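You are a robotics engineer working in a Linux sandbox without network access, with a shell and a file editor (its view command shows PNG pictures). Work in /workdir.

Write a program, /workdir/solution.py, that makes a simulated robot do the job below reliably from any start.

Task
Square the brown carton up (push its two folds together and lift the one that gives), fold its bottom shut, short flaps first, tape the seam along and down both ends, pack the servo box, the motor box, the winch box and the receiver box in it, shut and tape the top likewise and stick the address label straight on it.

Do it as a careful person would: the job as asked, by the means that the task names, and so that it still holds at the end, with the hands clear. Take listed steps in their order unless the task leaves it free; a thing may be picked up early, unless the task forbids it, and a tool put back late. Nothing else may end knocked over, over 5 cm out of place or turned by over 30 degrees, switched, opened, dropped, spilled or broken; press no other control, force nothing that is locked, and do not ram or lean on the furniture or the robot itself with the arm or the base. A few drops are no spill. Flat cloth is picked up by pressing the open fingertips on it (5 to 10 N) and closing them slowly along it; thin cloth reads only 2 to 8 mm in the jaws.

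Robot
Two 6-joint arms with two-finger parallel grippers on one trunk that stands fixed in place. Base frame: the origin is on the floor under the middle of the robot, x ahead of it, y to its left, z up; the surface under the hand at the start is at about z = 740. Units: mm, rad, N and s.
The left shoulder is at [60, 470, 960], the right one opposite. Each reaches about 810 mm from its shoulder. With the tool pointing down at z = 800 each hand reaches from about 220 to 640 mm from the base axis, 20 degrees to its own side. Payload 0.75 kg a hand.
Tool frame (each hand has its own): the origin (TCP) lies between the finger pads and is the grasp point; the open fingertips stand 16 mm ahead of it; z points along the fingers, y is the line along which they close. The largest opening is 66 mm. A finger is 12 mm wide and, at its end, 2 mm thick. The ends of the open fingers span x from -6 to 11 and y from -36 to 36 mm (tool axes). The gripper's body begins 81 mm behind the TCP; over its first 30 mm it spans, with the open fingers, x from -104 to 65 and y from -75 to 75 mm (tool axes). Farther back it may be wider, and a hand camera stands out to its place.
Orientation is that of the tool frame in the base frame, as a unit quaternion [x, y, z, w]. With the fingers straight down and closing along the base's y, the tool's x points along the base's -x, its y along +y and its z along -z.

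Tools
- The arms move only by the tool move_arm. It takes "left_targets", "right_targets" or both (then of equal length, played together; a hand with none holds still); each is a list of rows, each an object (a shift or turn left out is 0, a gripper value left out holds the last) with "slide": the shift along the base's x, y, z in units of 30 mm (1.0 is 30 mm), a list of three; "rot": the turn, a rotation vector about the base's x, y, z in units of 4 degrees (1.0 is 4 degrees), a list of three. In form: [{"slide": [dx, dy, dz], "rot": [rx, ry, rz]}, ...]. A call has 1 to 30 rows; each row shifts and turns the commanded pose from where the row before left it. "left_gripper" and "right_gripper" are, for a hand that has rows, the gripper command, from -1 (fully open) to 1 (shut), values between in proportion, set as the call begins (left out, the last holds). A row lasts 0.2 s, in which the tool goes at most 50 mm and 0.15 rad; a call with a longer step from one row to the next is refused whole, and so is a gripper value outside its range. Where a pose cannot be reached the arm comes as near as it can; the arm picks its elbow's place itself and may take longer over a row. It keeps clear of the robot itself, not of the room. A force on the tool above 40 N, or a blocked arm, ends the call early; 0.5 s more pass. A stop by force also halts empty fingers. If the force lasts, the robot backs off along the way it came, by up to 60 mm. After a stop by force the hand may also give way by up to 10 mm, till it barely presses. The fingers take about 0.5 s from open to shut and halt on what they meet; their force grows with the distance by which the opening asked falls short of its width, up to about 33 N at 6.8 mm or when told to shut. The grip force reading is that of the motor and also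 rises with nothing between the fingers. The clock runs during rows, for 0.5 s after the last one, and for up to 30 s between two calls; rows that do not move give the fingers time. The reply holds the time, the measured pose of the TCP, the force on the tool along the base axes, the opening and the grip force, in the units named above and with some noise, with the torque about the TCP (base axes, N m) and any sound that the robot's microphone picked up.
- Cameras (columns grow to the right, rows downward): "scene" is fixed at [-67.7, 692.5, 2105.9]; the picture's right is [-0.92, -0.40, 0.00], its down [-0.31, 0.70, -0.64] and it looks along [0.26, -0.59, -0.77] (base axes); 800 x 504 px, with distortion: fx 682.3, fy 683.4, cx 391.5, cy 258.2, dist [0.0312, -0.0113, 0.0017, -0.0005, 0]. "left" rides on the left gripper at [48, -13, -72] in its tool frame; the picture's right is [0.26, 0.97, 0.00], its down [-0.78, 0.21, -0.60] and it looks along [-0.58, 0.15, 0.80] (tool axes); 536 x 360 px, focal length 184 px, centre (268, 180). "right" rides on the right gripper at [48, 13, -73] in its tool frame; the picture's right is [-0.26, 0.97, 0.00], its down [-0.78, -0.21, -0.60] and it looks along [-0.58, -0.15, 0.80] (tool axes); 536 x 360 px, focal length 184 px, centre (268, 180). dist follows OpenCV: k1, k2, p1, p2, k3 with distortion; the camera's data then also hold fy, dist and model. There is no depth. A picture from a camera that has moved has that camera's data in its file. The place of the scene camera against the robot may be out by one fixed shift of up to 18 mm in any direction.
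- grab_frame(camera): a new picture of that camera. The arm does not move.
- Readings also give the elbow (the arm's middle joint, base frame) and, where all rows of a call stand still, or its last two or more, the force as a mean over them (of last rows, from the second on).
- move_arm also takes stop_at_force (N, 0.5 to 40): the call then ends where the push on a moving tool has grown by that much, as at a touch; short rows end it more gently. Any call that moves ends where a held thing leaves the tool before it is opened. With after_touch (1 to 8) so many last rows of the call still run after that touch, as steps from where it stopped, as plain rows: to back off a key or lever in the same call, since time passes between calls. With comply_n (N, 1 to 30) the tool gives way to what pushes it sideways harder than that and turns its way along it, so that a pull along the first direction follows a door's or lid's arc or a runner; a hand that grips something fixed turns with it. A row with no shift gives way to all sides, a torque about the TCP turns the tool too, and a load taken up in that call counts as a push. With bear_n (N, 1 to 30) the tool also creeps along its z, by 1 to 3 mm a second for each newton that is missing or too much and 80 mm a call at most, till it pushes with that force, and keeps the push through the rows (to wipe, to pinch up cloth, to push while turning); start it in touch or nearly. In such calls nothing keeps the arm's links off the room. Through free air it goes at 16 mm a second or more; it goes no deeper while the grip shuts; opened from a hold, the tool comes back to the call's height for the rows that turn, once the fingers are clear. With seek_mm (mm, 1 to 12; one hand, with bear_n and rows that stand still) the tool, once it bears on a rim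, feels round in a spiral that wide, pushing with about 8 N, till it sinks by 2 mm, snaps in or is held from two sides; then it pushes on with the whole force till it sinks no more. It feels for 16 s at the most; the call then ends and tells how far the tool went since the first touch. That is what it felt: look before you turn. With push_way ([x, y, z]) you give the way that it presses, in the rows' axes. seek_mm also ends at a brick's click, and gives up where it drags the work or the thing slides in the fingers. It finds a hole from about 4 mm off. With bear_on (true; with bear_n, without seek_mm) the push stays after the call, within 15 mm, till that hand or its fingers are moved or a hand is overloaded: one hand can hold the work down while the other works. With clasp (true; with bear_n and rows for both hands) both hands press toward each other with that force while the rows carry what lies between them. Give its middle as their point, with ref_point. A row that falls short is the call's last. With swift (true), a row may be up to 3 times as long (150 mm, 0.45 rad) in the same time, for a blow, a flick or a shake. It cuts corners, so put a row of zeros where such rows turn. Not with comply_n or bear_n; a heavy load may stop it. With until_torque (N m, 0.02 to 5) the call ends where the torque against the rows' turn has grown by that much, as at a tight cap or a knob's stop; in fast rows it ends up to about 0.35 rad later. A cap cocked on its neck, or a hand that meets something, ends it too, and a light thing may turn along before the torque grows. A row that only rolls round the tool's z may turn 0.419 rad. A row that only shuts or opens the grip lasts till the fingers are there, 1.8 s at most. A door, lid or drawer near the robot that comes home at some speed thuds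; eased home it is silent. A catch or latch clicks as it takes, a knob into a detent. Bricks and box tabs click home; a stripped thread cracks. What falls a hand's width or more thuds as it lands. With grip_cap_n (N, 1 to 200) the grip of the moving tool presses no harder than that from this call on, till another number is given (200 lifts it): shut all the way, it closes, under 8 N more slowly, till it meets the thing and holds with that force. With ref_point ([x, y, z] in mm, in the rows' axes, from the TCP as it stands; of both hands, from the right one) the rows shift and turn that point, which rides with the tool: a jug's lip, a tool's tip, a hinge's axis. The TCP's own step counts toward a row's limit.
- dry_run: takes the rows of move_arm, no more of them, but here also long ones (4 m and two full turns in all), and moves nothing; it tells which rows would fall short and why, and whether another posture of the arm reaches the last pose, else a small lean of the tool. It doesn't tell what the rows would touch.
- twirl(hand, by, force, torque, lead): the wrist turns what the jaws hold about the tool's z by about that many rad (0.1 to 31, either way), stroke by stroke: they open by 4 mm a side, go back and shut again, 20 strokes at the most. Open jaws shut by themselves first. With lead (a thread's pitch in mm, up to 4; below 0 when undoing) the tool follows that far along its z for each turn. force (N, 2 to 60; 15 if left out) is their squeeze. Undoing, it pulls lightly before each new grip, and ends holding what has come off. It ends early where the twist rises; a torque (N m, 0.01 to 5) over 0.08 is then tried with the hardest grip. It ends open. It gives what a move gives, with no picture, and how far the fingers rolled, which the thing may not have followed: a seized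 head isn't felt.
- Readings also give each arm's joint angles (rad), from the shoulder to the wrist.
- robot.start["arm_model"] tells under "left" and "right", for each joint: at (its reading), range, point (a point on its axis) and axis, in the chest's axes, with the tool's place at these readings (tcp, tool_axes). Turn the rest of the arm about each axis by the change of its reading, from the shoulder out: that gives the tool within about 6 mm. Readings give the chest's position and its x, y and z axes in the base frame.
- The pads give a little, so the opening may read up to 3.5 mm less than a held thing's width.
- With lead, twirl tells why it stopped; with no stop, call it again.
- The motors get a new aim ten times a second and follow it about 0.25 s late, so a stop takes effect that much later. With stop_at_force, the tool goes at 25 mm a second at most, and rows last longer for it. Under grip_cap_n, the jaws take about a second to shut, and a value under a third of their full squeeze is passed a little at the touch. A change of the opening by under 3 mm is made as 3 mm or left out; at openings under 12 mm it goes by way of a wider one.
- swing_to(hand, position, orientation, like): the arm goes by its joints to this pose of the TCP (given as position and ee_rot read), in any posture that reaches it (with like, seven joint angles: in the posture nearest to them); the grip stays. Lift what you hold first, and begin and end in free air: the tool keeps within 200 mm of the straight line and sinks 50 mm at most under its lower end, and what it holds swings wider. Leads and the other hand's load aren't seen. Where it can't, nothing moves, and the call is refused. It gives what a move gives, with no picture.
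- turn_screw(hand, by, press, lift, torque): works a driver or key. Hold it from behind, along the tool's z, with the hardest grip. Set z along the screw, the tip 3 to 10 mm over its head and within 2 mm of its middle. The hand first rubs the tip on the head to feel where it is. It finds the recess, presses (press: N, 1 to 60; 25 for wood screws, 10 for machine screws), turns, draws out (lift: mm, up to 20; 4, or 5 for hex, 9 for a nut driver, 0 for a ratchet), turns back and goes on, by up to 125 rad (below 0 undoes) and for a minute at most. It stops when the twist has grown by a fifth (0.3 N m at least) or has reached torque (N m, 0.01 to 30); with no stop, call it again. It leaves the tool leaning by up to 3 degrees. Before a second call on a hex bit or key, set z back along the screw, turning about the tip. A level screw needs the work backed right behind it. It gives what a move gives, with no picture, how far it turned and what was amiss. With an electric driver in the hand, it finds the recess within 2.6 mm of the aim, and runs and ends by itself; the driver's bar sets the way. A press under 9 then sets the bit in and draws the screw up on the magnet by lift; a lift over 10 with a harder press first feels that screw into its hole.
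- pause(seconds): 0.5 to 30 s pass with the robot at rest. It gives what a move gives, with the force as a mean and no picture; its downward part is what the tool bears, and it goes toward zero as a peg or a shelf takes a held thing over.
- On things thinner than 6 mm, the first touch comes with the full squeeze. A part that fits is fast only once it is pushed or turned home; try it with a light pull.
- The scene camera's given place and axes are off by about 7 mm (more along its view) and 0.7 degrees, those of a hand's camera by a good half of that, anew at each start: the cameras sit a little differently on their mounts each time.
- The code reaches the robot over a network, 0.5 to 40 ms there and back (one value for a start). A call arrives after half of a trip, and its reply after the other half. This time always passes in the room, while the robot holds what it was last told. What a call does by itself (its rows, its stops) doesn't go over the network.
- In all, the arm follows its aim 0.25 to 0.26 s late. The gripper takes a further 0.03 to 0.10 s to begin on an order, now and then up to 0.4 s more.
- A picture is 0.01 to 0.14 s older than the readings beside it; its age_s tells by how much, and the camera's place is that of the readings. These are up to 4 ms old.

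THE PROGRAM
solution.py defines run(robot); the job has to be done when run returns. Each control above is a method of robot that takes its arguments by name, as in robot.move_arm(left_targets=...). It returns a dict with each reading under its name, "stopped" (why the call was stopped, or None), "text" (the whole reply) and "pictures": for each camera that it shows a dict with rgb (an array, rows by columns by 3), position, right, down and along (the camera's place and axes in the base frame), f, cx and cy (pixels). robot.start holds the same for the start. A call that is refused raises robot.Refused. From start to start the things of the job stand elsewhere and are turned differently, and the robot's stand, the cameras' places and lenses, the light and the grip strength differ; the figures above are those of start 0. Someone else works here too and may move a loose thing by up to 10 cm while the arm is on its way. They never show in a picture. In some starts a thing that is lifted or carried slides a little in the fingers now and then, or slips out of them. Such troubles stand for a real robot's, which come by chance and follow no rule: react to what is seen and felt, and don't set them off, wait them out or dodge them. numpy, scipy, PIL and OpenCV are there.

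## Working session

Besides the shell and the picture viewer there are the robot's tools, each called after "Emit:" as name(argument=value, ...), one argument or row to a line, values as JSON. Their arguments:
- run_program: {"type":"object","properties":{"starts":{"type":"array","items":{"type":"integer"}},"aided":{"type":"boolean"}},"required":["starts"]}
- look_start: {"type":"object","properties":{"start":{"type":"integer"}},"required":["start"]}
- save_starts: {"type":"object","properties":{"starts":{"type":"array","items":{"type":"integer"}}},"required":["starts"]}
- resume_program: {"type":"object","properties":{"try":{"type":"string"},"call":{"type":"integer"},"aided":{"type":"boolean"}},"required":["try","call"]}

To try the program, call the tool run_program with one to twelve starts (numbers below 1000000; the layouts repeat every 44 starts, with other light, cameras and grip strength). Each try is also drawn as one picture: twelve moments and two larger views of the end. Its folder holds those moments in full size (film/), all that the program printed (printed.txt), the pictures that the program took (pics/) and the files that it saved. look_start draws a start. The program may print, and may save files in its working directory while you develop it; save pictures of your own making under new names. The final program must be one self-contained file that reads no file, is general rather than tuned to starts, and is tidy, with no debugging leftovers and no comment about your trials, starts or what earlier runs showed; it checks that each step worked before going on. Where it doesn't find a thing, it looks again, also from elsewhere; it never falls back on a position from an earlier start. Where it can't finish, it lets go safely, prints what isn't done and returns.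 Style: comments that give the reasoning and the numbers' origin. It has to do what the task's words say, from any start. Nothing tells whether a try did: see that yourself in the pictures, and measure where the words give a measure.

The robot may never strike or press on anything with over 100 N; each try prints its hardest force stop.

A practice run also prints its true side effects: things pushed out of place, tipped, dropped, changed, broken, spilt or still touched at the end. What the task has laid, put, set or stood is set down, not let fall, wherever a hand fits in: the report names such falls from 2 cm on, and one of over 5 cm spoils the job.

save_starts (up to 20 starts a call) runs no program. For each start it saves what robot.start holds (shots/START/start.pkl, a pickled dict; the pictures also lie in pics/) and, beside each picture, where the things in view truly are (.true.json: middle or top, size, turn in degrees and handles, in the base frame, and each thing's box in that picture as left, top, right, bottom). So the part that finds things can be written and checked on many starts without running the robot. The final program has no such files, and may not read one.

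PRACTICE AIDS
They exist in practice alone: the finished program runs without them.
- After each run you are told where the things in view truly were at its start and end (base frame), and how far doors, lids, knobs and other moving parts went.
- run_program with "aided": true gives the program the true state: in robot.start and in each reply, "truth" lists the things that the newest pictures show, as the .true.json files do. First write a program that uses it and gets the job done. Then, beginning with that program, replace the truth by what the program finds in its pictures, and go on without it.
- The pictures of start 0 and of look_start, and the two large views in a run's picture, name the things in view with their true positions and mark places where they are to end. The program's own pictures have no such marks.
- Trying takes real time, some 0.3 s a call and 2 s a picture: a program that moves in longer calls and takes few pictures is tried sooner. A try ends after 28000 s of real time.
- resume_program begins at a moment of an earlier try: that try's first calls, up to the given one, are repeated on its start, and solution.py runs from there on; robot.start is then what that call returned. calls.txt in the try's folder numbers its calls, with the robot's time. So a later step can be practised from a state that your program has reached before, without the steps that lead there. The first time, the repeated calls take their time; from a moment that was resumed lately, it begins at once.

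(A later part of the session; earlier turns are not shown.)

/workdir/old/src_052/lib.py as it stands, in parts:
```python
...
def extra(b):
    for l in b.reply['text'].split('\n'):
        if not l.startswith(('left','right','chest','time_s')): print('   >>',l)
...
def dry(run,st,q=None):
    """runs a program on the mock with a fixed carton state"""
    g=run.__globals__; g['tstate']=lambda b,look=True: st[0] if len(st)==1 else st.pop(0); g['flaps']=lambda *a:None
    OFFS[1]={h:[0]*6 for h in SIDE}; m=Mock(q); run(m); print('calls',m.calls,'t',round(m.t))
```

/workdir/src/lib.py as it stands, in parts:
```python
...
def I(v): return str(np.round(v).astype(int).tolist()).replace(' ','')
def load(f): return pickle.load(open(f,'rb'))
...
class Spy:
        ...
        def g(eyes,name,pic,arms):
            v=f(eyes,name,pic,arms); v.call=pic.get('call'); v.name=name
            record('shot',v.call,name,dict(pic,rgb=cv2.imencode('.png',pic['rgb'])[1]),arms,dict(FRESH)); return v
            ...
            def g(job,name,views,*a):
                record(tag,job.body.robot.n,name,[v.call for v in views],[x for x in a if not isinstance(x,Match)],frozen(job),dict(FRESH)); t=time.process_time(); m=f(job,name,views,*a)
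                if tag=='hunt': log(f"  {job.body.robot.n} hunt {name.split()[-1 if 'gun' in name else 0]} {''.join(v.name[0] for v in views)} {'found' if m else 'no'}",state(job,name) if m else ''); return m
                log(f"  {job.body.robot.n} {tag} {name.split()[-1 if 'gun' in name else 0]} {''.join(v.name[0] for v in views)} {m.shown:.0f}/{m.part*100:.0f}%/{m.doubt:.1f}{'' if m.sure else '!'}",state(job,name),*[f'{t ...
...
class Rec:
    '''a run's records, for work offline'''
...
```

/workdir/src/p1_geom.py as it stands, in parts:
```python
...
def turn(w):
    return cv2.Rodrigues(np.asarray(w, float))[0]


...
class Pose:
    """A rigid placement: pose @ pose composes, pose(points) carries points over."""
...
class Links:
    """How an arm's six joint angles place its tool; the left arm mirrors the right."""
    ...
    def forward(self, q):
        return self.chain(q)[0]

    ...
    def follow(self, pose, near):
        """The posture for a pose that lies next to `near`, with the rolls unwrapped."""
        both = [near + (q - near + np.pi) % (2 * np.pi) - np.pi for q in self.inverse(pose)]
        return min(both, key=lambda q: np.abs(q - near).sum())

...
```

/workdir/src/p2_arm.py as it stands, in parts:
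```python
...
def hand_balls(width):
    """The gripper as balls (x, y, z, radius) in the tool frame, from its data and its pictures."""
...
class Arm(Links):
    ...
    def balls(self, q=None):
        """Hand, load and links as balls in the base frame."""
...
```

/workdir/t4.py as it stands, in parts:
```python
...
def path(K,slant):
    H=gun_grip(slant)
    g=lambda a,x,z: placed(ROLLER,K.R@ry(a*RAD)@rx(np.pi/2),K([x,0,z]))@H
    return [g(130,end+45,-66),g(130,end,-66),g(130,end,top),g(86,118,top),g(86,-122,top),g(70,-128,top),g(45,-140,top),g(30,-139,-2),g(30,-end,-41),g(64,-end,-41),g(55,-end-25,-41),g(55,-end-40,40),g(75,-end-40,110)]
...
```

```bash
cd /workdir && cat solution.py && cat src/lib.py && cat > t24.py <<'E'
import sys,re,pickle; sys.path.insert(0,'src')
from lib import *
D=pickle.load(open('runs/105_start4/dry.pkl','rb'))
L=Links('left')
for top,q,text in D[:240]:
    m=re.findall(r"row (\d+): ([^;]*); short by ([\d.]+)",text)
    if not m: 
        print(np.round(top.p), np.round(top.R[:,2],2),np.round(top.R[:,0],2),'|',text[:100].replace('\n',' ')); continue
    r,why,s=m[0]; z=945-5*(int(r)-1)+float(s)
    pose=Pose((top.p[0],top.p[1],z),top.R)
    w=pose.p-pose.R[:,2]*200
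    print(np.round(pose.p), np.round(top.R[:,2],2),np.round(top.R[:,0],2),'wrist',np.round(w),r,why[:40],s)
E
python t24.py | head -130
```

```text
import sys; sys.path.insert(0,'/workdir/src')
from lib import *
def run(robot):
    body=Body(robot); arm=body.left; rng=np.random.default_rng(0); out=[]
    travel(body,body.right,PARKED['right'],UNSEEN_ROOM,margin=45,step=45)
    for k,(roll0,sign) in enumerate(((20,-1),(200,1),(80,1),(-80,1))):
        home=Pose((300,-30,1020),lean(-30,80,roll0)); q=[q for q in arm.inverse(home) if q[4]*sign>0][0]
        if joint_room(q)<.1: q=[q for q in arm.inverse(home) if q[4]*sign<0][0]
        travel(body,arm,q,UNSEEN_ROOM,margin=30)
        for i in range(60):
            P=arm.told.forward(arm.q+arm.lag-arm.sag(arm.q))
            top=Pose((rng.uniform(225,340),rng.uniform(-120,40),945),lean(rng.uniform(-50,0),rng.uniform(62,100),roll0+rng.uniform(-50,60)))
            rows=[{'slide':((top.p-P.p)/30).tolist(),'rot':(turn_of(top.R@P.R.T)/4/RAD).tolist()}]+[{'slide':[0,0,-5/30]}]*29
            try: r=robot.dry_run(left_targets=rows); t=r['text']
            except robot.Refused as e: t='refused '+str(e)
            out.append((top,arm.q.copy(),t))
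            if i<2 and k<2: print(I(top.p),t[:420])
    pickle.dump(out,open('dry.pkl','wb'))
# development loader and harness: all parts in one namespace
import glob as _g, os as _o, pickle, time, sys, re as _re, copy as _copy, traceback
SRC=_o.environ.get('SRC','/workdir/src')
for _f in sorted(_g.glob(SRC+'/p[0-9]*.py')):
    exec(compile(open(_f).read(), _f, 'exec'), globals())
np.set_printoptions(precision=1, suppress=True, linewidth=170)
def I(v): return str(np.round(v).astype(int).tolist()).replace(' ','')
def load(f): return pickle.load(open(f,'rb'))
def loads(f):
    with open(f,'rb') as h:
        while True:
            try: yield pickle.load(h)
            except EOFError: return
_print=print
TR={}; FRESH={}; LOG=[None]
def log(*a):
    if LOG[0]: print(*a,file=LOG[0],flush=True)
    else: print(*a,flush=True)
class Spy:
    """counts calls, keeps the truth, logs odd lines"""
    def __init__(s,robot,n=0): s.r=robot; s.n=n; s.start=robot.start; s.Refused=robot.Refused; s.t=0; s.see(robot.start)
    def see(s,r):
        new={t['name']:t for t in r.get('truth',[])}; FRESH.update(new); TR.update(new); s.t=r.get('time_s',s.t)
    def __getattr__(s,k):
        def f(**a):
            s.n+=1; s.args=a
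            if k!='grab_frame' and s.looked: FRESH.clear()
            s.looked=k=='grab_frame'; r=getattr(s.r,k)(**a); s.see(r)
            if k!='grab_frame':
                for l in r.get('text','').split('\n'):
                    if l.startswith('stopped'): l=l[:95]+' L%s R%s'%(I(r['left_wrist_force']),I(r['right_wrist_force']))
                    if l.strip() and not l.startswith(('left','right','chest','time_s','stops so far')): log(f'   >>{s.n}',l[:200])
            else:
                for p in r['pictures'].values(): p['call']=s.n
            return r
        return f
    looked=False
TNAME={'board':'goods board','feeder':'address label','label':'address label','loose label':'address label','tape gun':'red tape gun'}
def tfit(T):
    W={n.split()[2]:t for n,t in T.items() if n.endswith('wall')}
    th=[t['now'] if w!='back' else 180-t['now'] for w,t in W.items()]
    if not th: return None
    th=th[0]*RAD
    folds={(w,e):TR.get(f'brown carton {w} {e} flap',{'now':0})['now']*RAD for w in WALLS for e in ('top','bottom')}
    pl=Carton(Pose(),th,folds).plates(); A=[];B=[]
    for n,t in T.items():
        k=n.split()[2:]
        if n=='brown carton': key='front'
        elif n.endswith('wall'): key=k[0]
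        elif n.endswith('flap'): key=(k[0],k[1])
        else: continue
        p,l,h=pl[key]; A.append(p([h/2,0,0])); B.append(t['centre'])
    A=np.array(A);B=np.array(B,float)
    if th<10*RAD and 'brown carton' in TR: return Carton(tpose(TR['brown carton'],740),th,folds)
    if len(A)<4: return None
    R=Rot.align_vectors(B-B.mean(0),A-A.mean(0))[0].as_matrix()
    return Carton(Pose(B.mean(0)-R@A.mean(0),R),th,folds)
def tpose(t,z=None):
    c=np.array(t['centre'],float)
    if z is not None: c[2]=z
    return Pose(c,rz((t['yaw']+90*('gun' not in t['name']))*RAD))
def cs(c): return f"{(c.up or 'l')[0]}{I(c.middle)} y{c.yaw/RAD:.0f} W{c.shear/RAD:.0f} "+' '.join(f'{k[0][0]}{k[1][0]}{v/RAD:.0f}' for k,v in c.folds.items() if abs(v)>4*RAD and not(c.up and k[1]!=c.up and v>1.3))
def state(job,name):
    if name=='carton':
        c=job.carton; t=tfit(FRESH); s=cs(c)
        if t:
            s+=f' | err{I(c.middle-t.middle-job.gauge)} y{-c.swing_to(t.yaw)/RAD:.0f} W{(c.shear-t.shear)/RAD:.0f} '+' '.join(f'{k[0][0]}{k[1][0]}={v/RAD:.0f}' for k,v in t.folds.items() if abs(v-c.folds.get(k,0))>7*RAD and f'brown carton {k[0]} {k[1]} flap' in FRESH)
            if t.up!=c.up or max(np.abs(t.pose.R[2]))<.998: s+=' TILT'+str(t.pose.R[2].round(2))
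        return s
    p=job.pose(name); s=f'{I(p.p)} y{p.yaw/RAD:.0f}'; t=FRESH.get(TNAME.get(name,name))
    if name in job.held: h=job.held[name][1]; s+=f' held{I(h.p)}'+(I(turn_of(h.R@gun_grip(0).R)/RAD) if 'gun' in name else '')
    if t: s+=f" | err{I(p.p-t['centre']-job.gauge)} y{((p.yaw-tpose(t).yaw)/RAD+90)%180-90:.0f}"
    return s
def unlean(R):
    z=R[:,2]; az=np.arctan2(z[1],z[0])/RAD; t=np.arccos(np.clip(-z[2],-1,1))/RAD; M=lean(az,t,0).T@R
    return round(az),round(t),round(np.arctan2(M[1,0],M[0,0])/RAD)
def frozen(job):
    b=job.body; r,rep=b.robot,b.reply; b.robot=b.reply=None; d=pickle.dumps(job); b.robot,b.reply=r,rep; return d
REC=[None]; PEEK=set(); PEEK_CAMS=['scene']; PEEK_ROWS=[30]
def record(*a):
    if REC[0]: pickle.dump(a,REC[0]); REC[0].flush()
def wrap(owner,name,make):
    if owner: setattr(owner,name,make(getattr(owner,name)))
    else: globals()[name]=make(globals()[name])
Job.gauge=np.zeros(3)
def instrument():
    def view(f):
        def g(eyes,name,pic,arms):
            v=f(eyes,name,pic,arms); v.call=pic.get('call'); v.name=name
            record('shot',v.call,name,dict(pic,rgb=cv2.imencode('.png',pic['rgb'])[1]),arms,dict(FRESH)); return v
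        return g
    wrap(Eyes,'view',view)
    def seeing(tag):
        def make(f):
            def g(job,name,views,*a):
                record(tag,job.body.robot.n,name,[v.call for v in views],[x for x in a if not isinstance(x,Match)],frozen(job),dict(FRESH)); t=time.process_time(); m=f(job,name,views,*a)
                if tag=='hunt': log(f"  {job.body.robot.n} hunt {name.split()[-1 if 'gun' in name else 0]} {''.join(v.name[0] for v in views)} {'found' if m else 'no'}",state(job,name) if m else ''); return m
                log(f"  {job.body.robot.n} {tag} {name.split()[-1 if 'gun' in name else 0]} {''.join(v.name[0] for v in views)} {m.shown:.0f}/{m.part*100:.0f}%/{m.doubt:.1f}{'' if m.sure else '!'}",state(job,name),*[f'{time.process_time()-t:.0f}s']*(tag=='hunt')); return m
            return g
        return make
    wrap(Job,'track',seeing('track')); wrap(Job,'hunt',seeing('hunt'))
    def enter(f):
        def g(job,p):
            if p.room<6 or min(map(p.arm.slack,p.path))<15: log('    ',p.arm.hand,'room',round(p.room),unlean(p.path[0].R),'slack',round(min(map(p.arm.slack,p.path))),'q5',round(p.posture[4],1))
            return f(job,p)
        return g
    wrap(Job,'enter',enter)
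    def take(f):
        def g(b,reply):
            pre=[(a.q.copy(),a.lag.copy()) for a in b.arms] if hasattr(b.left,'q') else None; f(b,reply); r=b.robot
            if pre and hasattr(r,'args'):
                record('call',r.n,r.args,{k:v for k,v in reply.items() if k not in('pictures','truth')},{a.hand:(*p,a.q.copy(),a.goal,a.pose,a.follow(a.goal,a.joints)-a.offset) for a,p in zip(b.arms,pre)},[(x.name,x.lineno) for x in traceback.extract_stack() if 'p8_' in x.filename])
                if PEEK and any(x.name in PEEK for x in traceback.extract_stack()) and not any(x.name in('travel','look') for x in traceback.extract_stack()):
                    n=r.n; FRESH.clear()
                    for c in PEEK_CAMS: b.job.eyes.view(*b.job.eyes.shoot(c))
                    t=tfit(FRESH)
                    if t: log(f'     peek {n}',cs(t),'TILT'+str(t.pose.R[2].round(2)) if max(np.abs(t.pose.R[2]))<.999 else '')
        return g
    wrap(Body,'take',take)
    def step(n):
        def make(f):
            def g(job,*a):
                r=job.body.robot; log(f'{r.n} t{r.t:.0f} {n}',*[x if isinstance(x,(str,int)) else I(x) if isinstance(x,np.ndarray) else '' for x in a]); record('ck',r.n,n,frozen(job),dict(TR))
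                globals()['ROWS']=PEEK_ROWS[0] if n in PEEK else 30
                try: return f(job,*a)
                except Trouble as e:
                    if not hasattr(e,'told'): e.told=1; log(f'  !!{r.n} {n}:',repr(e),'line',[x.lineno for x in traceback.extract_tb(e.__traceback__) if 'p8_' in x.filename])
                    raise
            return g
        return make
    for n in 'crack_carton open_carton tip_up square_up draw_square crease_short shift_carton fold_shorts fold_first_long fold_second_long hold_seam take_gun run_tape put_gun_back put_box_back check_tape slide_shut lay_down pack_box take_label stick_label press_on return_gun'.split(): wrap(None,n,step(n))
def rundir(run): return (_g.glob(f'/workdir/runs/{run}')+_g.glob(f'/workdir/runs/{run.replace("/","_start")}')+_g.glob(f'/workdir/runs/{run}_*'))[0]
class Rec:
    '''a run's records, for work offline'''
    def __init__(s,run):
        s.all=list(loads(rundir(run)+'/rec.pkl')); s.shots={r[1]:r for r in s.all if r[0]=='shot'}; s.seen=[r for r in s.all if r[0] in('track','hunt')]
    def shot(s,n):
        _,_,name,pic,arms,_=s.shots[n]; return name,dict(pic,rgb=cv2.imdecode(pic['rgb'],1)),arms
    def at(s,n,k=0):
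        '''job, name, views of the k-th track/hunt record at call n'''
        r=[r for r in s.seen if r[1]==n][k]; job=pickle.loads(r[5]); FRESH.clear(); FRESH.update(r[6])
        for m,x in s.shots.items():
            if m<=n: TR.update(x[5])
        return job,r[2],s.views(job,r[3])
    def views(s,job,calls):
        vs=[job.eyes.view(*s.shot(c)) for c in calls]
        for v,c in zip(vs,calls): v.call=c; v.name=s.shots[c][2]
        return vs
def restore(robot,run,n):
    ck=[r for r in loads(rundir(run)+'/rec.pkl') if r[0]=='ck' and r[1]==n][0]
    job=pickle.loads(ck[3]); TR.update(ck[4]); job.body.robot=Spy(robot,n); return job
class Abort(Exception): pass
LIMIT=[5]; FAILS=Counter()
def drive(robot,first=0,last=99,resume=None,before=None):
    globals()['print']=lambda *a,**k:_print(*a,**{'file':LOG[0],**k})
    LOG[0]=open('log.txt','w'); REC[0]=open('rec.pkl','wb'); instrument(); t0=time.time()
    def fh(f):
        def g(job):
            FAILS['all']+=1
            if FAILS['all']>=LIMIT[0]: raise Abort('too many troubles')
            f(job)
        return g
    wrap(None,'free_hands',fh)
    try:
        job=restore(robot,*resume) if resume else Job(Spy(robot))
        job.body.job=job
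        for a in job.body.arms: a.bearing=getattr(a,'bearing',False)
        if before: before(job)
        for k,(what,nxt) in list(enumerate(STAGES))[first:last]:
            record('ck',job.body.robot.n,what,frozen(job),dict(TR)); log(f'== {job.body.robot.n} stage {k} {what}'); pursue(job,nxt)
            if k==0:
                t=TR.get('brown carton')
                if t: job.gauge=(job.carton.pose.p-t['centre'])*(1,1,0)
                log('gauge',I(job.gauge),*[n.split()[0][:2]+state(job,n).replace(' ','') for n in job.places])
        LIMIT[0]=99; free_hands(job); job.body.hands({arm: OPEN for arm in job.body.arms}); end='DONE'
    except Exception as e:
        end='FAILED '+repr(e)[:80]; log(traceback.format_exc(limit=-4) if not isinstance(e,(Trouble,Abort)) else '')
    log(end,f'{(time.time()-t0)/60:.0f} min cpu {time.process_time():.0f}'); _print(end)
exec(compile(open('/workdir/src/dv.py').read(),'dv','exec'),globals())
[298. -77. 945.] [ 0.6 -0.7 -0.5] [ 0.5  0.8 -0.5] | every row is in reach
[330. -23. 842.] [ 1.  -0.2 -0.1] [ 0.2  0.9 -0.3] wrist [137.  23. 868.] 23 the arm would meet the robot's body 7.0
[ 319. -120.  945.] [ 0.9 -0.1 -0.5] [-0.2  0.8 -0.6] | every row is in reach
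[245.  18. 877.] [ 0.9 -0.4 -0.3] [-0.1  0.4 -0.9] wrist [ 69.  93. 934.] 16 the arm would meet the robot's body 7.0
[ 228. -100.  894.] [ 1.  -0.3 -0.1] [ 0.1  0.6 -0.8] wrist [ 37. -44. 906.] 12 the arm would meet the robot's body 4.0
[269.  40. 896.] [ 1. -0. -0.] [-0.   0.7 -0.8] wrist [ 69.  43. 903.] 12 the arm would meet the robot's body 6.0
[304. -58. 859.] [ 0.7 -0.7 -0. ] [ 0.3  0.3 -0.9] wrist [158.  79. 861.] 19 the arm would meet the robot's body 4.0
[261. -42. 902.] [ 1.  -0.1  0.1] [ 0.1  0.1 -1. ] wrist [ 63. -23. 876.] 11 the arm would meet the robot's body 7.0
[291. -69. 846.] [ 0.9 -0.3 -0.3] [-0.2  0.3 -0.9] wrist [110.  -2. 898.] 22 the arm would meet the robot's body 6.0
[327. -84. 945.] [ 0.9 -0.3 -0.4] [ 0.1  0.9 -0.4] | every row is in reach
[316. -82. 945.] [ 0.9 -0.1 -0.4] [-0.4  0.2 -0.9] | every row is in reach
[242. -48. 861.] [ 0.9 -0.2 -0.3] [-0.4 -0.3 -0.9] wrist [ 56. -15. 927.] 19 the arm would meet the robot's body 6.0
[272. -88. 855.] [ 0.7 -0.7 -0.1] [-0.   0.1 -1. ] wrist [132.  54. 876.] 20 the arm would meet the robot's body 5.0
[302. -88. 826.] [ 1.  -0.1 -0.2] [-0.2 -0.3 -0.9] wrist [109. -78. 875.] 26 the arm would meet the robot's body 6.0
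[297.  28. 888.] [ 0.9 -0.5  0.1] [ 0.3  0.3 -0.9] wrist [123. 121. 859.] 13 the arm would meet the robot's body 3.0
[274. -21. 894.] [ 1.  -0.   0.1] [ 0.1  0.3 -0.9] wrist [ 76. -20. 866.] 12 the arm would meet the robot's body 4.0
[312. -40. 869.] [ 0.9 -0.4  0. ] [ 0.1  0.2 -1. ] wrist [129.  39. 863.] 17 the arm would meet the robot's body 4.0
[309.  -6. 945.] [ 0.9 -0.1 -0.4] [-0.2  0.8 -0.6] | every row is in reach
[332.  35. 870.] [ 0.7 -0.8  0.1] [ 0.8  0.6 -0.2] wrist [202. 186. 853.] 17 the arm would meet the robot's body 5.0
[335. -96. 889.] [ 1.  -0.   0.1] [ 0.1  0.9 -0.5] wrist [136. -91. 869.] 13 the arm would meet the robot's body 4.0
[280. -83. 891.] [ 1.  -0.2  0.1] [ 0.1 -0.  -1. ] wrist [ 85. -49. 866.] 13 the arm would meet the robot's body 6.0
[287. -49. 859.] [ 0.9 -0.1 -0.5] [-0.2  0.8 -0.6] wrist [108. -38. 948.] 19 the arm would meet the robot's body 4.0
[ 296. -115.  856.] [ 0.9 -0.2 -0.5] [-0.1  0.8 -0.5] wrist [123. -72. 948.] 20 the arm would meet the robot's body 6.0
[284.  29. 870.] [ 0.7 -0.7  0.1] [-0.2 -0.3 -0.9] wrist [147. 174. 856.] 17 the arm would meet the robot's body 5.0
[265. -51. 892.] [ 1.  -0.  -0.1] [-0.1 -0.  -1. ] wrist [ 66. -45. 915.] 13 the arm would meet the robot's body 7.0
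[253.  22. 866.] [ 0.7 -0.6 -0.4] [-0.3  0.3 -0.9] wrist [109. 137. 945.] 18 the arm would meet the robot's body 6.0
[292. -31. 843.] [ 1.  -0.2 -0.1] [-0.1  0.1 -1. ] wrist [ 97.   1. 866.] 22 the arm would meet the robot's body 3.0
[272.  11. 891.] [ 0.9 -0.3  0.1] [ 0.2  0.1 -1. ] wrist [ 85.  74. 862.] 13 the arm would meet the robot's body 6.0
[289. -25. 832.] [ 0.9 -0.1 -0.4] [-0.3  0.3 -0.9] wrist [105.  -1. 908.] 25 the arm would meet the robot's body 7.0
[ 330. -113.  831.] [ 1.  -0.1 -0.2] [ 0.   0.9 -0.5] wrist [137. -83. 873.] 25 the arm would meet the robot's body 6.0
[226. -62. 899.] [ 0.7 -0.7 -0.1] [-0.  0. -1.] wrist [ 88.  82. 910.] 11 the arm would meet the robot's body 4.0
[306.  31. 873.] [ 0.7 -0.7  0.1] [-0.2 -0.3 -0.9] wrist [162. 169. 856.] 16 the arm would meet the robot's body 3.0
[269. -51. 920.] [ 0.9 -0.4  0.2] [ 0.4  0.7 -0.6] wrist [ 91.  34. 888.] 7 the arm would meet the robot's body 5.0
[261. -77. 901.] [ 1.  -0.1  0.1] [ 0.1  0.4 -0.9] wrist [ 63. -53. 882.] 11 the arm would meet the robot's body 6.0
[265.  39. 881.] [ 0.8 -0.5 -0.4] [ 0.4  0.8 -0.4] wrist [110. 144. 953.] 15 the arm would meet the robot's body 6.0
[318. -13. 891.] [ 1.  -0.   0.1] [ 0.1  0.8 -0.6] wrist [120.  -6. 866.] 13 the arm would meet the robot's body 6.0
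[324. -80. 851.] [ 0.7 -0.7 -0. ] [ 0.5  0.6 -0.7] wrist [178.  56. 860.] 21 the arm would meet the robot's body 6.0
[244. -57. 889.] [ 1.  -0.1 -0.1] [-0.1  0.6 -0.8] wrist [ 46. -41. 912.] 13 the arm would meet the robot's body 4.0
[247. -36. 876.] [ 0.8 -0.4 -0.4] [ 0.3  0.9 -0.2] wrist [ 81.  38. 959.] 16 the arm would meet the robot's body 6.0
[ 291. -119.  900.] [ 1.  -0.2  0.2] [ 0.2  0.5 -0.8] wrist [ 97. -80. 868.] 11 the arm would meet the robot's body 5.0
[262. -90. 867.] [ 0.9 -0.3 -0.3] [-0.1  0.6 -0.8] wrist [ 82. -37. 937.] 18 the arm would meet the robot's body 7.0
[294.  34. 859.] [ 0.7 -0.7 -0.2] [ 0.5  0.6 -0.6] wrist [158. 177. 890.] 19 the arm would meet the robot's body 4.0
[245. -58. 894.] [ 0.7 -0.7 -0. ] [-0.3 -0.2 -0.9] wrist [109.  88. 895.] 12 the arm would meet the robot's body 4.0
[270.  20. 917.] [ 0.9 -0.4  0.1] [ 0.4  0.7 -0.6] wrist [ 92. 108. 894.] 8 the arm would meet the robot's body 7.0
[ 330. -100.  945.] [ 0.6 -0.7 -0.4] [ 0.5  0.8 -0.4] | every row is in reach
[298. -41. 856.] [ 0.7 -0.7 -0. ] [ 0.   0.1 -1. ] wrist [149.  93. 864.] 20 the arm would meet the robot's body 6.0
[307. -46. 870.] [ 0.9 -0.4  0. ] [-0.1 -0.3 -0.9] wrist [125.  37. 863.] 17 the arm would meet the robot's body 5.0
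[292. -88. 837.] [ 1.  -0.2 -0.2] [ 0.1  1.  -0.2] wrist [ 97. -56. 870.] 24 the arm would meet the robot's body 7.0
[246.  34. 896.] [ 1.  -0.2 -0.2] [ 0.1  0.9 -0.5] wrist [ 52.  68. 930.] 12 the arm would meet the robot's body 6.0
[294. -15. 863.] [ 0.9 -0.1 -0.4] [-0.1  0.9 -0.4] wrist [114.  -2. 949.] 18 the arm would meet the robot's body 3.0
[269. -68. 890.] [ 1. -0.  0.] [ 0.   0.4 -0.9] wrist [ 69. -67. 884.] 13 the arm would meet the robot's body 5.0
[274.  20. 900.] [ 0.7 -0.7 -0. ] [ 0.6  0.6 -0.6] wrist [134. 163. 904.] 11 the arm would meet the robot's body 5.0
[317. -68. 809.] [ 0.9 -0.2 -0.3] [-0.3  0.2 -0.9] wrist [131. -35. 876.] 29 the arm would meet the robot's body 4.0
[273. -33. 866.] [ 0.7 -0.7 -0.2] [-0.5 -0.2 -0.8] wrist [133. 103. 909.] 18 the arm would meet the robot's body 6.0
[311.  16. 853.] [ 0.7 -0.7 -0. ] [ 0.6  0.6 -0.5] wrist [164. 153. 857.] 21 the arm would meet the robot's body 8.0
[338.  15. 893.] [ 0.9 -0.5  0.2] [ 0.5  0.8 -0.2] wrist [165. 110. 861.] 13 the arm would meet the robot's body 8.0
[283.   1. 895.] [ 1.  -0.1 -0.2] [-0.   0.9 -0.4] wrist [ 86.  15. 929.] 12 the arm would meet the robot's body 5.0
[306. -73. 846.] [ 1.  -0.2 -0.1] [-0.2 -0.3 -0.9] wrist [111. -33. 868.] 22 the arm would meet the robot's body 6.0
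[ 270. -108.  872.] [ 0.9 -0.4 -0.2] [-0.1  0.3 -0.9] wrist [ 94. -22. 913.] 17 the arm would meet the robot's body 7.0
[ 292. -100.  862.] [ 1.  -0.1 -0. ] [ 0.   0.9 -0.5] wrist [ 93. -89. 869.] 19 the arm would meet the robot's body 7.0
[328. -27. 848.] [ 0.7 -0.7 -0. ] [-0.4 -0.4  0.8] wrist [194. 122. 851.] 21 the arm would meet the robot's body 3.0
[320. -35. 904.] [ 1.  -0.2  0.2] [-0.2 -0.1  1. ] wrist [126.  -3. 870.] 10 the arm would meet the robot's body 4.0
[245. -57. 915.] [ 1.  -0.2 -0.2] [ 0.  -0.6  0.8] wrist [ 53. -15. 954.] 8 the arm would meet the robot's body 5.0
[240.  -4. 880.] [ 0.8 -0.6 -0.3] [-0.4 -0.8  0.4] wrist [ 88. 106. 951.] 15 the arm would meet the robot's body 5.0
[290. -42. 873.] [ 0.9 -0.1 -0.4] [ 0.2 -0.8  0.6] wrist [109. -26. 957.] 17 the arm would meet the robot's body 8.0
[263. -92. 920.] [ 0.9 -0.3 -0.2] [ 0.2 -0.2  1. ] wrist [ 77. -38. 969.] 7 the arm would meet the robot's body 5.0
[334. -88. 877.] [ 0.8 -0.4 -0.5] [0.5 0.  0.9] wrist [171. -15. 968.] 16 the arm would meet the robot's body 7.0
[327.   6. 819.] [ 0.9 -0.4 -0.3] [ 0.1 -0.6  0.8] wrist [152.  77. 886.] 27 the arm would meet the robot's body 4.0
[226.  -6. 931.] [ 1.  -0.2 -0.1] [-0.1 -0.6  0.8] wrist [ 33.  43. 943.] 5 the arm would meet the robot's body 6.0
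[233. -81. 893.] [ 0.9 -0.3 -0.2] [-0.3 -0.9  0.2] wrist [ 52. -10. 938.] 12 the arm would meet the robot's body 3.0
[331. -96. 869.] [ 0.9 -0.3 -0. ] [0.1 0.2 1. ] wrist [144. -26. 874.] 17 the arm would meet the robot's body 4.0
[261.  -5. 917.] [ 1.  -0.1 -0.3] [0.3 0.  1. ] wrist [ 68.  11. 969.] 8 the arm would meet the robot's body 7.0
[320. -26. 904.] [ 0.8 -0.4 -0.3] [0.4 0.2 0.9] wrist [149.  57. 967.] 10 the arm would meet the robot's body 4.0
[227. -27. 967.] [ 0.8 -0.6  0.2] [0.1 0.3 0.9] wrist [ 77. 101. 935.] 1 the arm would meet the robot's body 22.0
[277. -57. 901.] [ 0.8 -0.6  0. ] [-0.4 -0.5  0.8] wrist [120.  67. 899.] 11 the arm would meet the robot's body 6.0
[ 308. -107.  855.] [ 0.8 -0.5 -0.1] [-0.  -0.3  0.9] wrist [141.  -1. 884.] 20 the arm would meet the robot's body 5.0
[230. -89. 879.] [ 0.9 -0.  -0.4] [ 0.1 -0.9  0.4] wrist [ 44. -80. 953.] 15 the arm would meet the robot's body 4.0
[320. -57. 882.] [ 0.9 -0.5  0.1] [-0.3 -0.6  0.7] wrist [141.  32. 870.] 15 the arm would meet the robot's body 7.0
[321.   1. 893.] [ 1.  -0.3  0.1] [-0.3 -0.8  0.5] wrist [130.  54. 870.] 13 the arm would meet the robot's body 8.0
[246.  -0. 925.] [ 0.7 -0.7 -0.2] [-0.  -0.3  0.9] wrist [109. 140. 966.] 6 the arm would meet the robot's body 5.0
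[248.  30. 883.] [ 0.6 -0.6 -0.5] [ 0.3 -0.4  0.9] wrist [124. 156. 976.] 14 the arm would meet the robot's body 3.0
[339. -78. 813.] [ 0.9 -0.1 -0.4] [ 0.2 -0.6  0.8] wrist [155. -50. 886.] 29 the arm would meet the robot's body 8.0
[335.  -5. 859.] [ 1.  -0.  -0.1] [ 0.  -1.   0.2] wrist [136.  -2. 880.] 19 the arm would meet the robot's body 4.0
[321.   5. 866.] [ 1.  -0.1 -0.1] [ 0.1 -0.2  1. ] wrist [123.  24. 880.] 18 the arm would meet the robot's body 6.0
[286. -84. 890.] [ 0.9 -0.2 -0.4] [ 0.2 -0.6  0.8] wrist [103. -48. 963.] 13 the arm would meet the robot's body 5.0
[287. -12. 881.] [ 0.9 -0.2 -0.4] [ 0.2 -0.7  0.7] wrist [108.  25. 962.] 15 the arm would meet the robot's body 6.0
[273. -22. 911.] [ 1.  -0.3 -0.1] [-0.1 -0.8  0.6] wrist [ 81.  31. 931.] 9 the arm would meet the robot's body 6.0
[285. -46. 870.] [ 0.8 -0.6 -0.3] [-0.2 -0.7  0.7] wrist [131.  64. 936.] 17 the arm would meet the robot's body 5.0
[305. -89. 927.] [ 1. -0. -0.] [ 0.  -0.5  0.9] wrist [105. -84. 936.] 6 the arm would meet the robot's body 7.0
[322. -42. 902.] [ 0.8 -0.4 -0.3] [0.4 0.1 0.9] wrist [151.  42. 964.] 11 the arm would meet the robot's body 7.0
[307.  15. 891.] [ 0.9 -0.3 -0.2] [ 0.  -0.6  0.8] wrist [120.  69. 939.] 13 the arm would meet the robot's body 6.0
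[290.  30. 864.] [ 0.8 -0.5 -0.4] [-0.3 -0.9  0.4] wrist [130. 124. 938.] 18 the arm would meet the robot's body 4.0
[ 328. -112.  848.] [ 0.8 -0.6 -0.1] [-0.5 -0.7  0.6] wrist [175.  16. 861.] 22 the arm would meet the robot's body 8.0
[295. -89. 848.] [ 0.7 -0.7 -0.1] [-0.6 -0.7  0.5] wrist [153.  48. 879.] 22 the arm would meet the robot's body 8.0
[ 250. -108.  898.] [ 0.9 -0.4 -0.3] [0.5 0.2 0.9] wrist [ 77. -37. 969.] 11 the arm would meet the robot's body 3.0
[314.  11. 904.] [ 0.8 -0.5 -0.3] [ 0.2 -0.1  1. ] wrist [148. 107. 962.] 10 the arm would meet the robot's body 4.0
[267. -28. 902.] [ 0.9 -0.4 -0.2] [-0.1 -0.7  0.7] wrist [ 89.  50. 952.] 11 the arm would meet the robot's body 7.0
[303. -31. 864.] [ 0.9 -0.5 -0.1] [-0.2 -0.5  0.8] wrist [131.  71. 879.] 18 the arm would meet the robot's body 4.0
[264. -71. 928.] [ 0.9 -0.4 -0.1] [-0.2 -0.6  0.8] wrist [ 80.   5. 944.] 5 the arm would meet the robot's body 3.0
[269. -29. 891.] [ 1.  -0.  -0.2] [ 0.1 -0.9  0.5] wrist [ 73. -27. 932.] 13 the arm would meet the robot's body 6.0
[234.  20. 902.] [ 0.9 -0.1 -0.3] [0.3 0.5 0.8] wrist [ 44.  30. 964.] 11 the arm would meet the robot's body 7.0
[281. -91. 897.] [ 1.  -0.   0.1] [-0.1 -1.   0.2] wrist [ 82. -86. 876.] 12 the arm would meet the robot's body 7.0
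[294. -38. 945.] [ 1.  -0.1 -0.1] [0.1 0.  1. ] wrist [ 97.  -9. 956.] 2 the arm would meet the robot's body 5.0
[332. -50. 852.] [ 1.  -0.2 -0.2] [0.2 0.1 1. ] wrist [139. -11. 883.] 21 the arm would meet the robot's body 7.0
[259. -28. 883.] [ 0.7 -0.6 -0.5] [ 0.1 -0.5  0.8] wrist [129.  93. 975.] 14 the arm would meet the robot's body 3.0
[313. -22. 871.] [ 0.8 -0.6 -0. ] [-0.2 -0.3  0.9] wrist [146.  89. 874.] 17 the arm would meet the robot's body 6.0
[340.   4. 823.] [ 0.9 -0.1 -0.3] [0.3 0.2 0.9] wrist [152.  32. 885.] 26 the arm would meet the robot's body 3.0
[248. -51. 877.] [ 0.8 -0.4 -0.3] [-0.2 -0.8  0.5] wrist [ 77.  26. 947.] 16 the arm would meet the robot's body 7.0
[325. -69. 858.] [ 0.9 -0.4 -0.1] [-0.3 -0.7  0.7] wrist [144.  13. 877.] 19 the arm would meet the robot's body 3.0
[242. -75. 902.] [ 1.  -0.2 -0.1] [-0.2 -0.9  0.4] wrist [ 49. -29. 924.] 11 the arm would meet the robot's body 7.0
[277. -55. 869.] [ 0.8 -0.5 -0.3] [-0.2 -0.7  0.7] wrist [121.  53. 935.] 17 the arm would meet the robot's body 4.0
[255.  18. 931.] [ 0.8 -0.6 -0. ] [-0.3 -0.5  0.8] wrist [ 95. 137. 939.] 5 the arm would meet the robot's body 6.0
[297.  23. 896.] [ 0.7 -0.6 -0.4] [ 0.5 -0.   0.9] wrist [159. 146. 972.] 12 the arm would meet the robot's body 6.0
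[234. -35. 952.] [ 0.8 -0.7  0.1] [0.3 0.4 0.9] wrist [ 85.  98. 943.] 1 the arm would meet the robot's body 7.0
[268. -44. 919.] [ 0.8 -0.6 -0.2] [ 0.2 -0.1  1. ] wrist [118.  78. 969.] 7 the arm would meet the robot's body 4.0
[257.  28. 908.] [ 0.8 -0.5 -0.2] [-0.1 -0.6  0.8] wrist [ 87. 123. 954.] 9 the arm would meet the robot's body 3.0
[301. -14. 851.] [ 0.7 -0.7 -0.1] [-0.5 -0.6  0.6] wrist [163. 128. 872.] 21 the arm would meet the robot's body 6.0
[316. -26. 945.] [ 0.7 -0.6 -0.4] [ 0.2 -0.4  0.9] | every row is in reach
[332. -44. 848.] [ 1.  -0.1 -0.2] [ 0.  -0.8  0.6] wrist [136. -26. 885.] 22 the arm would meet the robot's body 8.0
[281.  -7. 950.] [ 0.8 -0.6  0.1] [-0.1  0.1  1. ] wrist [116. 105. 930.] 1 the arm would meet the robot's body 5.0
[226.  -5. 909.] [ 1.  -0.3 -0.1] [0.3 0.9 0.3] wrist [ 34.  51. 920.] 9 the arm would meet the robot's body 4.0
[ 292. -102.  851.] [ 0.8 -0.2 -0.5] [-0.1  0.8 -0.6] wrist [123. -51. 944.] 21 the arm would meet the robot's body 6.0
[273. -59. 851.] [ 0.7 -0.7 -0.2] [0.7 0.7 0.1] wrist [133.  77. 892.] 21 the arm would meet the robot's body 6.0
[268.  -7. 859.] [ 0.7 -0.6 -0.4] [0.7 0.6 0.3] wrist [124. 108. 936.] 19 the arm would meet the robot's body 4.0
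[302. -51. 891.] [ 0.7 -0.7 -0.1] [0.7 0.7 0.4] wrist [156.  85. 901.] 13 the arm would meet the robot's body 6.0
[244. -10. 924.] [ 0.8 -0.5  0.1] [0.5 0.8 0.4] wrist [ 76.  96. 900.] 6 the arm would meet the robot's body 4.0
[256.  30. 875.] [ 0.6 -0.7 -0.4] [ 0.5  0.7 -0.5] wrist [133. 170. 947.] 16 the arm would meet the robot's body 5.0
[309. -36. 859.] [ 0.8 -0.4 -0.3] [0.5 0.8 0.4] wrist [141.  49. 926.] 19 the arm would meet the robot's body 4.0
[238. -80. 894.] [ 1.  -0.2 -0.2] [0.2 0.8 0.6] wrist [ 45. -47. 932.] 12 the arm would meet the robot's body 4.0
[294.   6. 828.] [ 0.7 -0.6 -0.3] [ 0.6  0.8 -0.3] wrist [148. 132. 883.] 26 the arm would meet the robot's body 8.0Traceback (most recent call last):
  File "/workdir/t24.py", line 12, in <module>
    print(np.round(pose.p), np.round(top.R[:,2],2),np.round(top.R[:,0],2),'wrist',np.round(w),r,why[:40],s)
    ~~~~~^^^^^^^^^^^^^^^^^^^^^^^^^^^^^^^^^^^^^^^^^^^^^^^^^^^^^^^^^^^^^^^^^^^^^^^^^^^^^^^^^^^^^^^^^^^^^^^^^^
BrokenPipeError: [Errno 32] Broken pipe
```

```bash
cd /workdir && cat > t24.py <<'E'
import sys,re,pickle; sys.path.insert(0,'src')
from lib import *
from scipy.optimize import least_squares
D=pickle.load(open('runs/105_start4/dry.pkl','rb'))
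arm=Arm('left'); arm.width=66
S=[];F=[]
for top,q,text in D:
    m=re.findall(r"row (\d+): ([^;]*); short by ([\d.]+)",text)
    if m and ('body' not in m[0][1] or int(m[0][0])<3): continue
    z=945-5*(int(m[0][0])-1)+float(m[0][2])-2.5 if m else 800
    pose=Pose((top.p[0],top.p[1],z),top.R); q=arm.follow(pose,q)
    (S if m else F).append(arm.balls(q))
print(len(S),len(F))
n=len(hand_balls(66))
grp=np.array(['fing']*32+['rail']*14+['cam']*2+['stalk']*8+['w125','w160','w195']+['fore']*7+['upper']*5)
names=list(dict.fromkeys(grp)); gi=np.array([names.index(g) for g in grp])
def cl(b,X0,Z0,extra):
    d=np.column_stack([b[:,0]-X0,b[:,2]-Z0]); return np.linalg.norm(np.maximum(d,0),axis=1)+np.minimum(d.max(1),0)-b[:,3]-extra[gi]
for X0,Z0 in ((175,820),(175,810),(160,820),(190,820)):
    c=[cl(b,X0,Z0,np.zeros(len(names))) for b in S]
    print(X0,Z0,{g:(len(v),round(np.mean(v),1),round(np.std(v),1)) for g in names for v in [[x.min() for x in c if grp[x.argmin()]==g]] if v})
def res(x): return np.r_[[cl(b,x[0],x[1],x[2:]).min() for b in S],x[2:]*0.05,[min(0,cl(b,x[0],x[1],x[2:]).min()) for b in F]]
r=least_squares(res,np.r_[175,820,np.ones(len(names))*8],loss='soft_l1',f_scale=2)
x=r.x; print(x[:2],dict(zip(names,x[2:].round(1))),np.std(res(x)[:len(S)]))
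c=[cl(b,x[0],x[1],x[2:]) for b in S]
print({g:(len(v),round(np.mean(v),1),round(np.std(v),1),round(max(v),1)) for g in names for v in [[x.min() for x in c if grp[x.argmin()]==g]] if v})
for b,v in zip(S,c):
    if v.min()>5: print(grp[v.argmin()],b[v.argmin()],v.min().round(1))
E
python t24.py
```

```text
203 11
175 820 {np.str_('fing'): (7, np.float64(15.4), np.float64(1.6)), np.str_('rail'): (71, np.float64(12.1), np.float64(3.2)), np.str_('cam'): (23, np.float64(7.1), np.float64(6.9)), np.str_('stalk'): (54, np.float64(14.4), np.float64(5.1)), np.str_('w125'): (5, np.float64(9.9), np.float64(6.9)), np.str_('w160'): (12, np.float64(19.2), np.float64(5.4)), np.str_('w195'): (31, np.float64(11.3), np.float64(6.0))}
175 810 {np.str_('fing'): (6, np.float64(25.3), np.float64(2.0)), np.str_('rail'): (77, np.float64(21.2), np.float64(5.7)), np.str_('cam'): (28, np.float64(15.6), np.float64(6.4)), np.str_('stalk'): (57, np.float64(22.5), np.float64(7.7)), np.str_('w125'): (3, np.float64(16.2), np.float64(1.5)), np.str_('w160'): (8, np.float64(27.5), np.float64(4.6)), np.str_('w195'): (24, np.float64(19.8), np.float64(6.0))}
160 820 {np.str_('fing'): (2, np.float64(19.0), np.float64(0.1)), np.str_('rail'): (69, np.float64(16.9), np.float64(3.1)), np.str_('cam'): (21, np.float64(12.1), np.float64(6.6)), np.str_('stalk'): (53, np.float64(19.5), np.float64(4.4)), np.str_('w125'): (4, np.float64(9.4), np.float64(3.3)), np.str_('w160'): (13, np.float64(22.3), np.float64(6.9)), np.str_('w195'): (41, np.float64(15.1), np.float64(5.9))}
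190 820 {np.str_('fing'): (9, np.float64(13.9), np.float64(2.8)), np.str_('rail'): (78, np.float64(9.2), np.float64(7.2)), np.str_('cam'): (28, np.float64(2.7), np.float64(7.1)), np.str_('stalk'): (61, np.float64(10.2), np.float64(9.1)), np.str_('w125'): (5, np.float64(8.6), np.float64(7.4)), np.str_('w160'): (6, np.float64(12.4), np.float64(5.0)), np.str_('w195'): (16, np.float64(6.9), np.float64(6.1))}
[176.4 835. ] {np.str_('fing'): np.float64(1.7), np.str_('rail'): np.float64(-1.5), np.str_('cam'): np.float64(-4.6), np.str_('stalk'): np.float64(1.6), np.str_('w125'): np.float64(-7.9), np.str_('w160'): np.float64(4.4), np.str_('w195'): np.float64(-7.5), np.str_('fore'): np.float64(1.4), np.str_('upper'): np.float64(6.7)} 3.8662900328733065
{np.str_('fing'): (10, np.float64(0.0), np.float64(2.1), np.float64(4.0)), np.str_('rail'): (59, np.float64(-0.0), np.float64(2.0), np.float64(5.4)), np.str_('cam'): (17, np.float64(-2.2), np.float64(5.7), np.float64(3.7)), np.str_('stalk'): (53, np.float64(0.0), np.float64(2.9), np.float64(5.8)), np.str_('w160'): (55, np.float64(-1.1), np.float64(5.3), np.float64(7.3)), np.str_('w195'): (5, np.float64(-1.0), np.float64(2.5), np.float64(1.7)), np.str_('fore'): (4, np.float64(0.4), np.float64(4.1), np.float64(6.6))}
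fore [198.4 192.3 879.8  42. ] 6.6
rail [167.5  88.  851.9  13. ] 5.4
stalk [192.  -52.7 853.1  17. ] 5.3
stalk [183.9  11.8 858.2  17. ] 5.8
w160 [175.  -30.1 874.7  30. ] 5.4
w160 [183.5  -4.7 874.6  30. ] 5.8
w160 [163.4 -57.4 876.7  30. ] 7.3
w160 [184.7  30.9 875.4  30. ] 6.9
w160 [161.6 -37.7 874.7  30. ] 5.3
```

```bash
cd /workdir && cat t23.py; cat > t25.py <<'E'
import sys; sys.path.insert(0,'src')
from lib import *
def gap(tool,w):
    b=hand_balls(round(w)); p=tool(b[:,:3]); d=np.column_stack([p[:,0]-176,p[:,2]-835])
    c=np.linalg.norm(np.maximum(d,0),axis=1)+np.minimum(d.max(1),0)-b[:,3]; return c.min().round(1),int(c.argmin())
run=sys.argv[1]; a,b=int(sys.argv[2]),int(sys.argv[3]); L=Arm('left')
for r in Rec(run).all:
    if r[0]=='call' and a<=r[1]<=b and 'left_targets' in r[2]:
        q0,lag0,q1,goal,pose,qg=r[4]['left']; w=r[3]['left_gripper_width']
        P=L.told.forward(q0+lag0-L.sag(q0)); g=[gap(P,w)[0]]
        for row in r[2]['left_targets']:
            P=Pose(P.p+30*np.array(row['slide']),turn(np.array(row.get('rot',[0,0,0]))*4*RAD)@P.R); g.append(gap(P,w)[0])
        print(r[1],r[5][-1],'aim',I(np.array(g)),'read',gap(L.told.forward(q1),w),'true',gap(pose,w),'off goal',np.round(pose.gap(goal),2))
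E
python t25.py 104/4 650 668; python t25.py 104/5 596 612; python t25.py 104/4 745 756
```

```text
import sys; sys.path.insert(0,'src'); from lib import *
S=Blocks([span(Pose(), (-400, -700, 600), (175, 700, 820))])
for run,calls in (('104/4',(658,660,666,750,752,802,804,860,862)),('104/5',(602,604))):
    R=Rec(run); job=pickle.loads([r for r in R.all if r[0]=='ck'][-1][3]); arm=job.left
    for r in R.all:
        if r[0]=='call' and r[1] in calls:
            q=r[4]['left'][2]; arm.width=2; bare=copy(arm); bare.shoulder=arm.told.shoulder
            B=bare.balls(q); c=np.array([S.clearance(b[None]) for b in B]); k=c.argmin(); T=arm.told.forward(q); _,e,w=arm.told.chain(q)
            print(run,r[1],'e',I(r[4]['left'][4].p-r[4]['left'][3].p),'q',q.round(2),'tcp',I(T.p),unlean(T.R),'wrist',I(w),'elbow',I(e),'clear %.0f'%c[k],I(B[k]),'local',I(T.local(B[k,:3])))
650 ('fold_first_long', 368) aim [16,5] read (np.float64(4.5), 58) true (np.float64(7.4), 58) off goal [2.3 0. ]
651 ('fold_first_long', 368) aim [5,5] read (np.float64(3.9), 58) true (np.float64(6.8), 58) off goal [1.4 0. ]
655 ('fold_first_long', 369) aim [6,7,8,9,10,12,13,14] read (np.float64(9.9), 58) true (np.float64(12.8), 58) off goal [2.3 0. ]
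656 ('fold_first_long', 369) aim [13,20] read (np.float64(10.7), 58) true (np.float64(13.6), 58) off goal [0.8 0. ]
657 ('pinch_flaps', 163) aim [20,20,20,20] read (np.float64(10.9), 58) true (np.float64(13.8), 58) off goal [1.6 0. ]
658 ('fold_first_long', 371) aim [20,18,13,13,13,12,12,12,12,12,11,10,7,5,3,2,1,1] read (np.float64(2.3), 39) true (np.float64(7.8), 58) off goal [8.8 0.1]
660 ('fold_first_long', 374) aim [1,1,-2,-6,-10,-11,-10,-9,-8,-7,-6,-5,-7] read (np.float64(2.4), 39) true (np.float64(7.3), 58) off goal [51.8  0.6]
596 ('fold_first_long', 368) aim [9,18] read (np.float64(6.3), 58) true (np.float64(4.8), 58) off goal [1.5 0. ]
600 ('fold_first_long', 369) aim [18,12,14,15,17,19,21] read (np.float64(16.5), 58) true (np.float64(14.8), 58) off goal [1.6 0. ]
601 ('pinch_flaps', 163) aim [21,21,21,21] read (np.float64(16.0), 58) true (np.float64(14.3), 58) off goal [1.9 0. ]
602 ('fold_first_long', 371) aim [20,18,20,20,20,19,19,19,19,19,18,18,17,16,16,15,15,14] read (np.float64(10.0), 58) true (np.float64(8.2), 58) off goal [3.3 0. ]
604 ('fold_first_long', 374) aim [14,13,12,11,10,8,6,4,3,3,4,2,1] read (np.float64(4.0), 58) true (np.float64(0.8), 32) off goal [19.4  0.2]
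747 ('fold_first_long', 369) aim [8,5,7,9,10,12,14] read (np.float64(10.8), 58) true (np.float64(13.9), 58) off goal [2.6 0. ]
748 ('fold_first_long', 369) aim [14,14] read (np.float64(10.6), 58) true (np.float64(13.7), 58) off goal [0.7 0. ]
749 ('pinch_flaps', 163) aim [14,14,14,14] read (np.float64(9.4), 58) true (np.float64(12.5), 58) off goal [0.7 0. ]
750 ('fold_first_long', 371) aim [13,17,13,13,12,11,10,8,6,5,4,4] read (np.float64(2.2), 32) true (np.float64(7.6), 58) off goal [0.9 0. ]
752 ('fold_first_long', 374) aim [4,2,-2,-5,-8,-10,-10,-10,-9,-9,-8,-7,-7] read (np.float64(2.1), 32) true (np.float64(8.0), 58) off goal [39.5  0.5]Traceback (most recent call last):
  File "/workdir/t25.py", line 13, in <module>
    print(r[1],r[5][-1],'aim',I(np.array(g)),'read',gap(L.told.forward(q1),w),'true',gap(pose,w),'off goal',np.round(pose.gap(goal),2))
               ~~~~^^^^
IndexError: list index out of range
```

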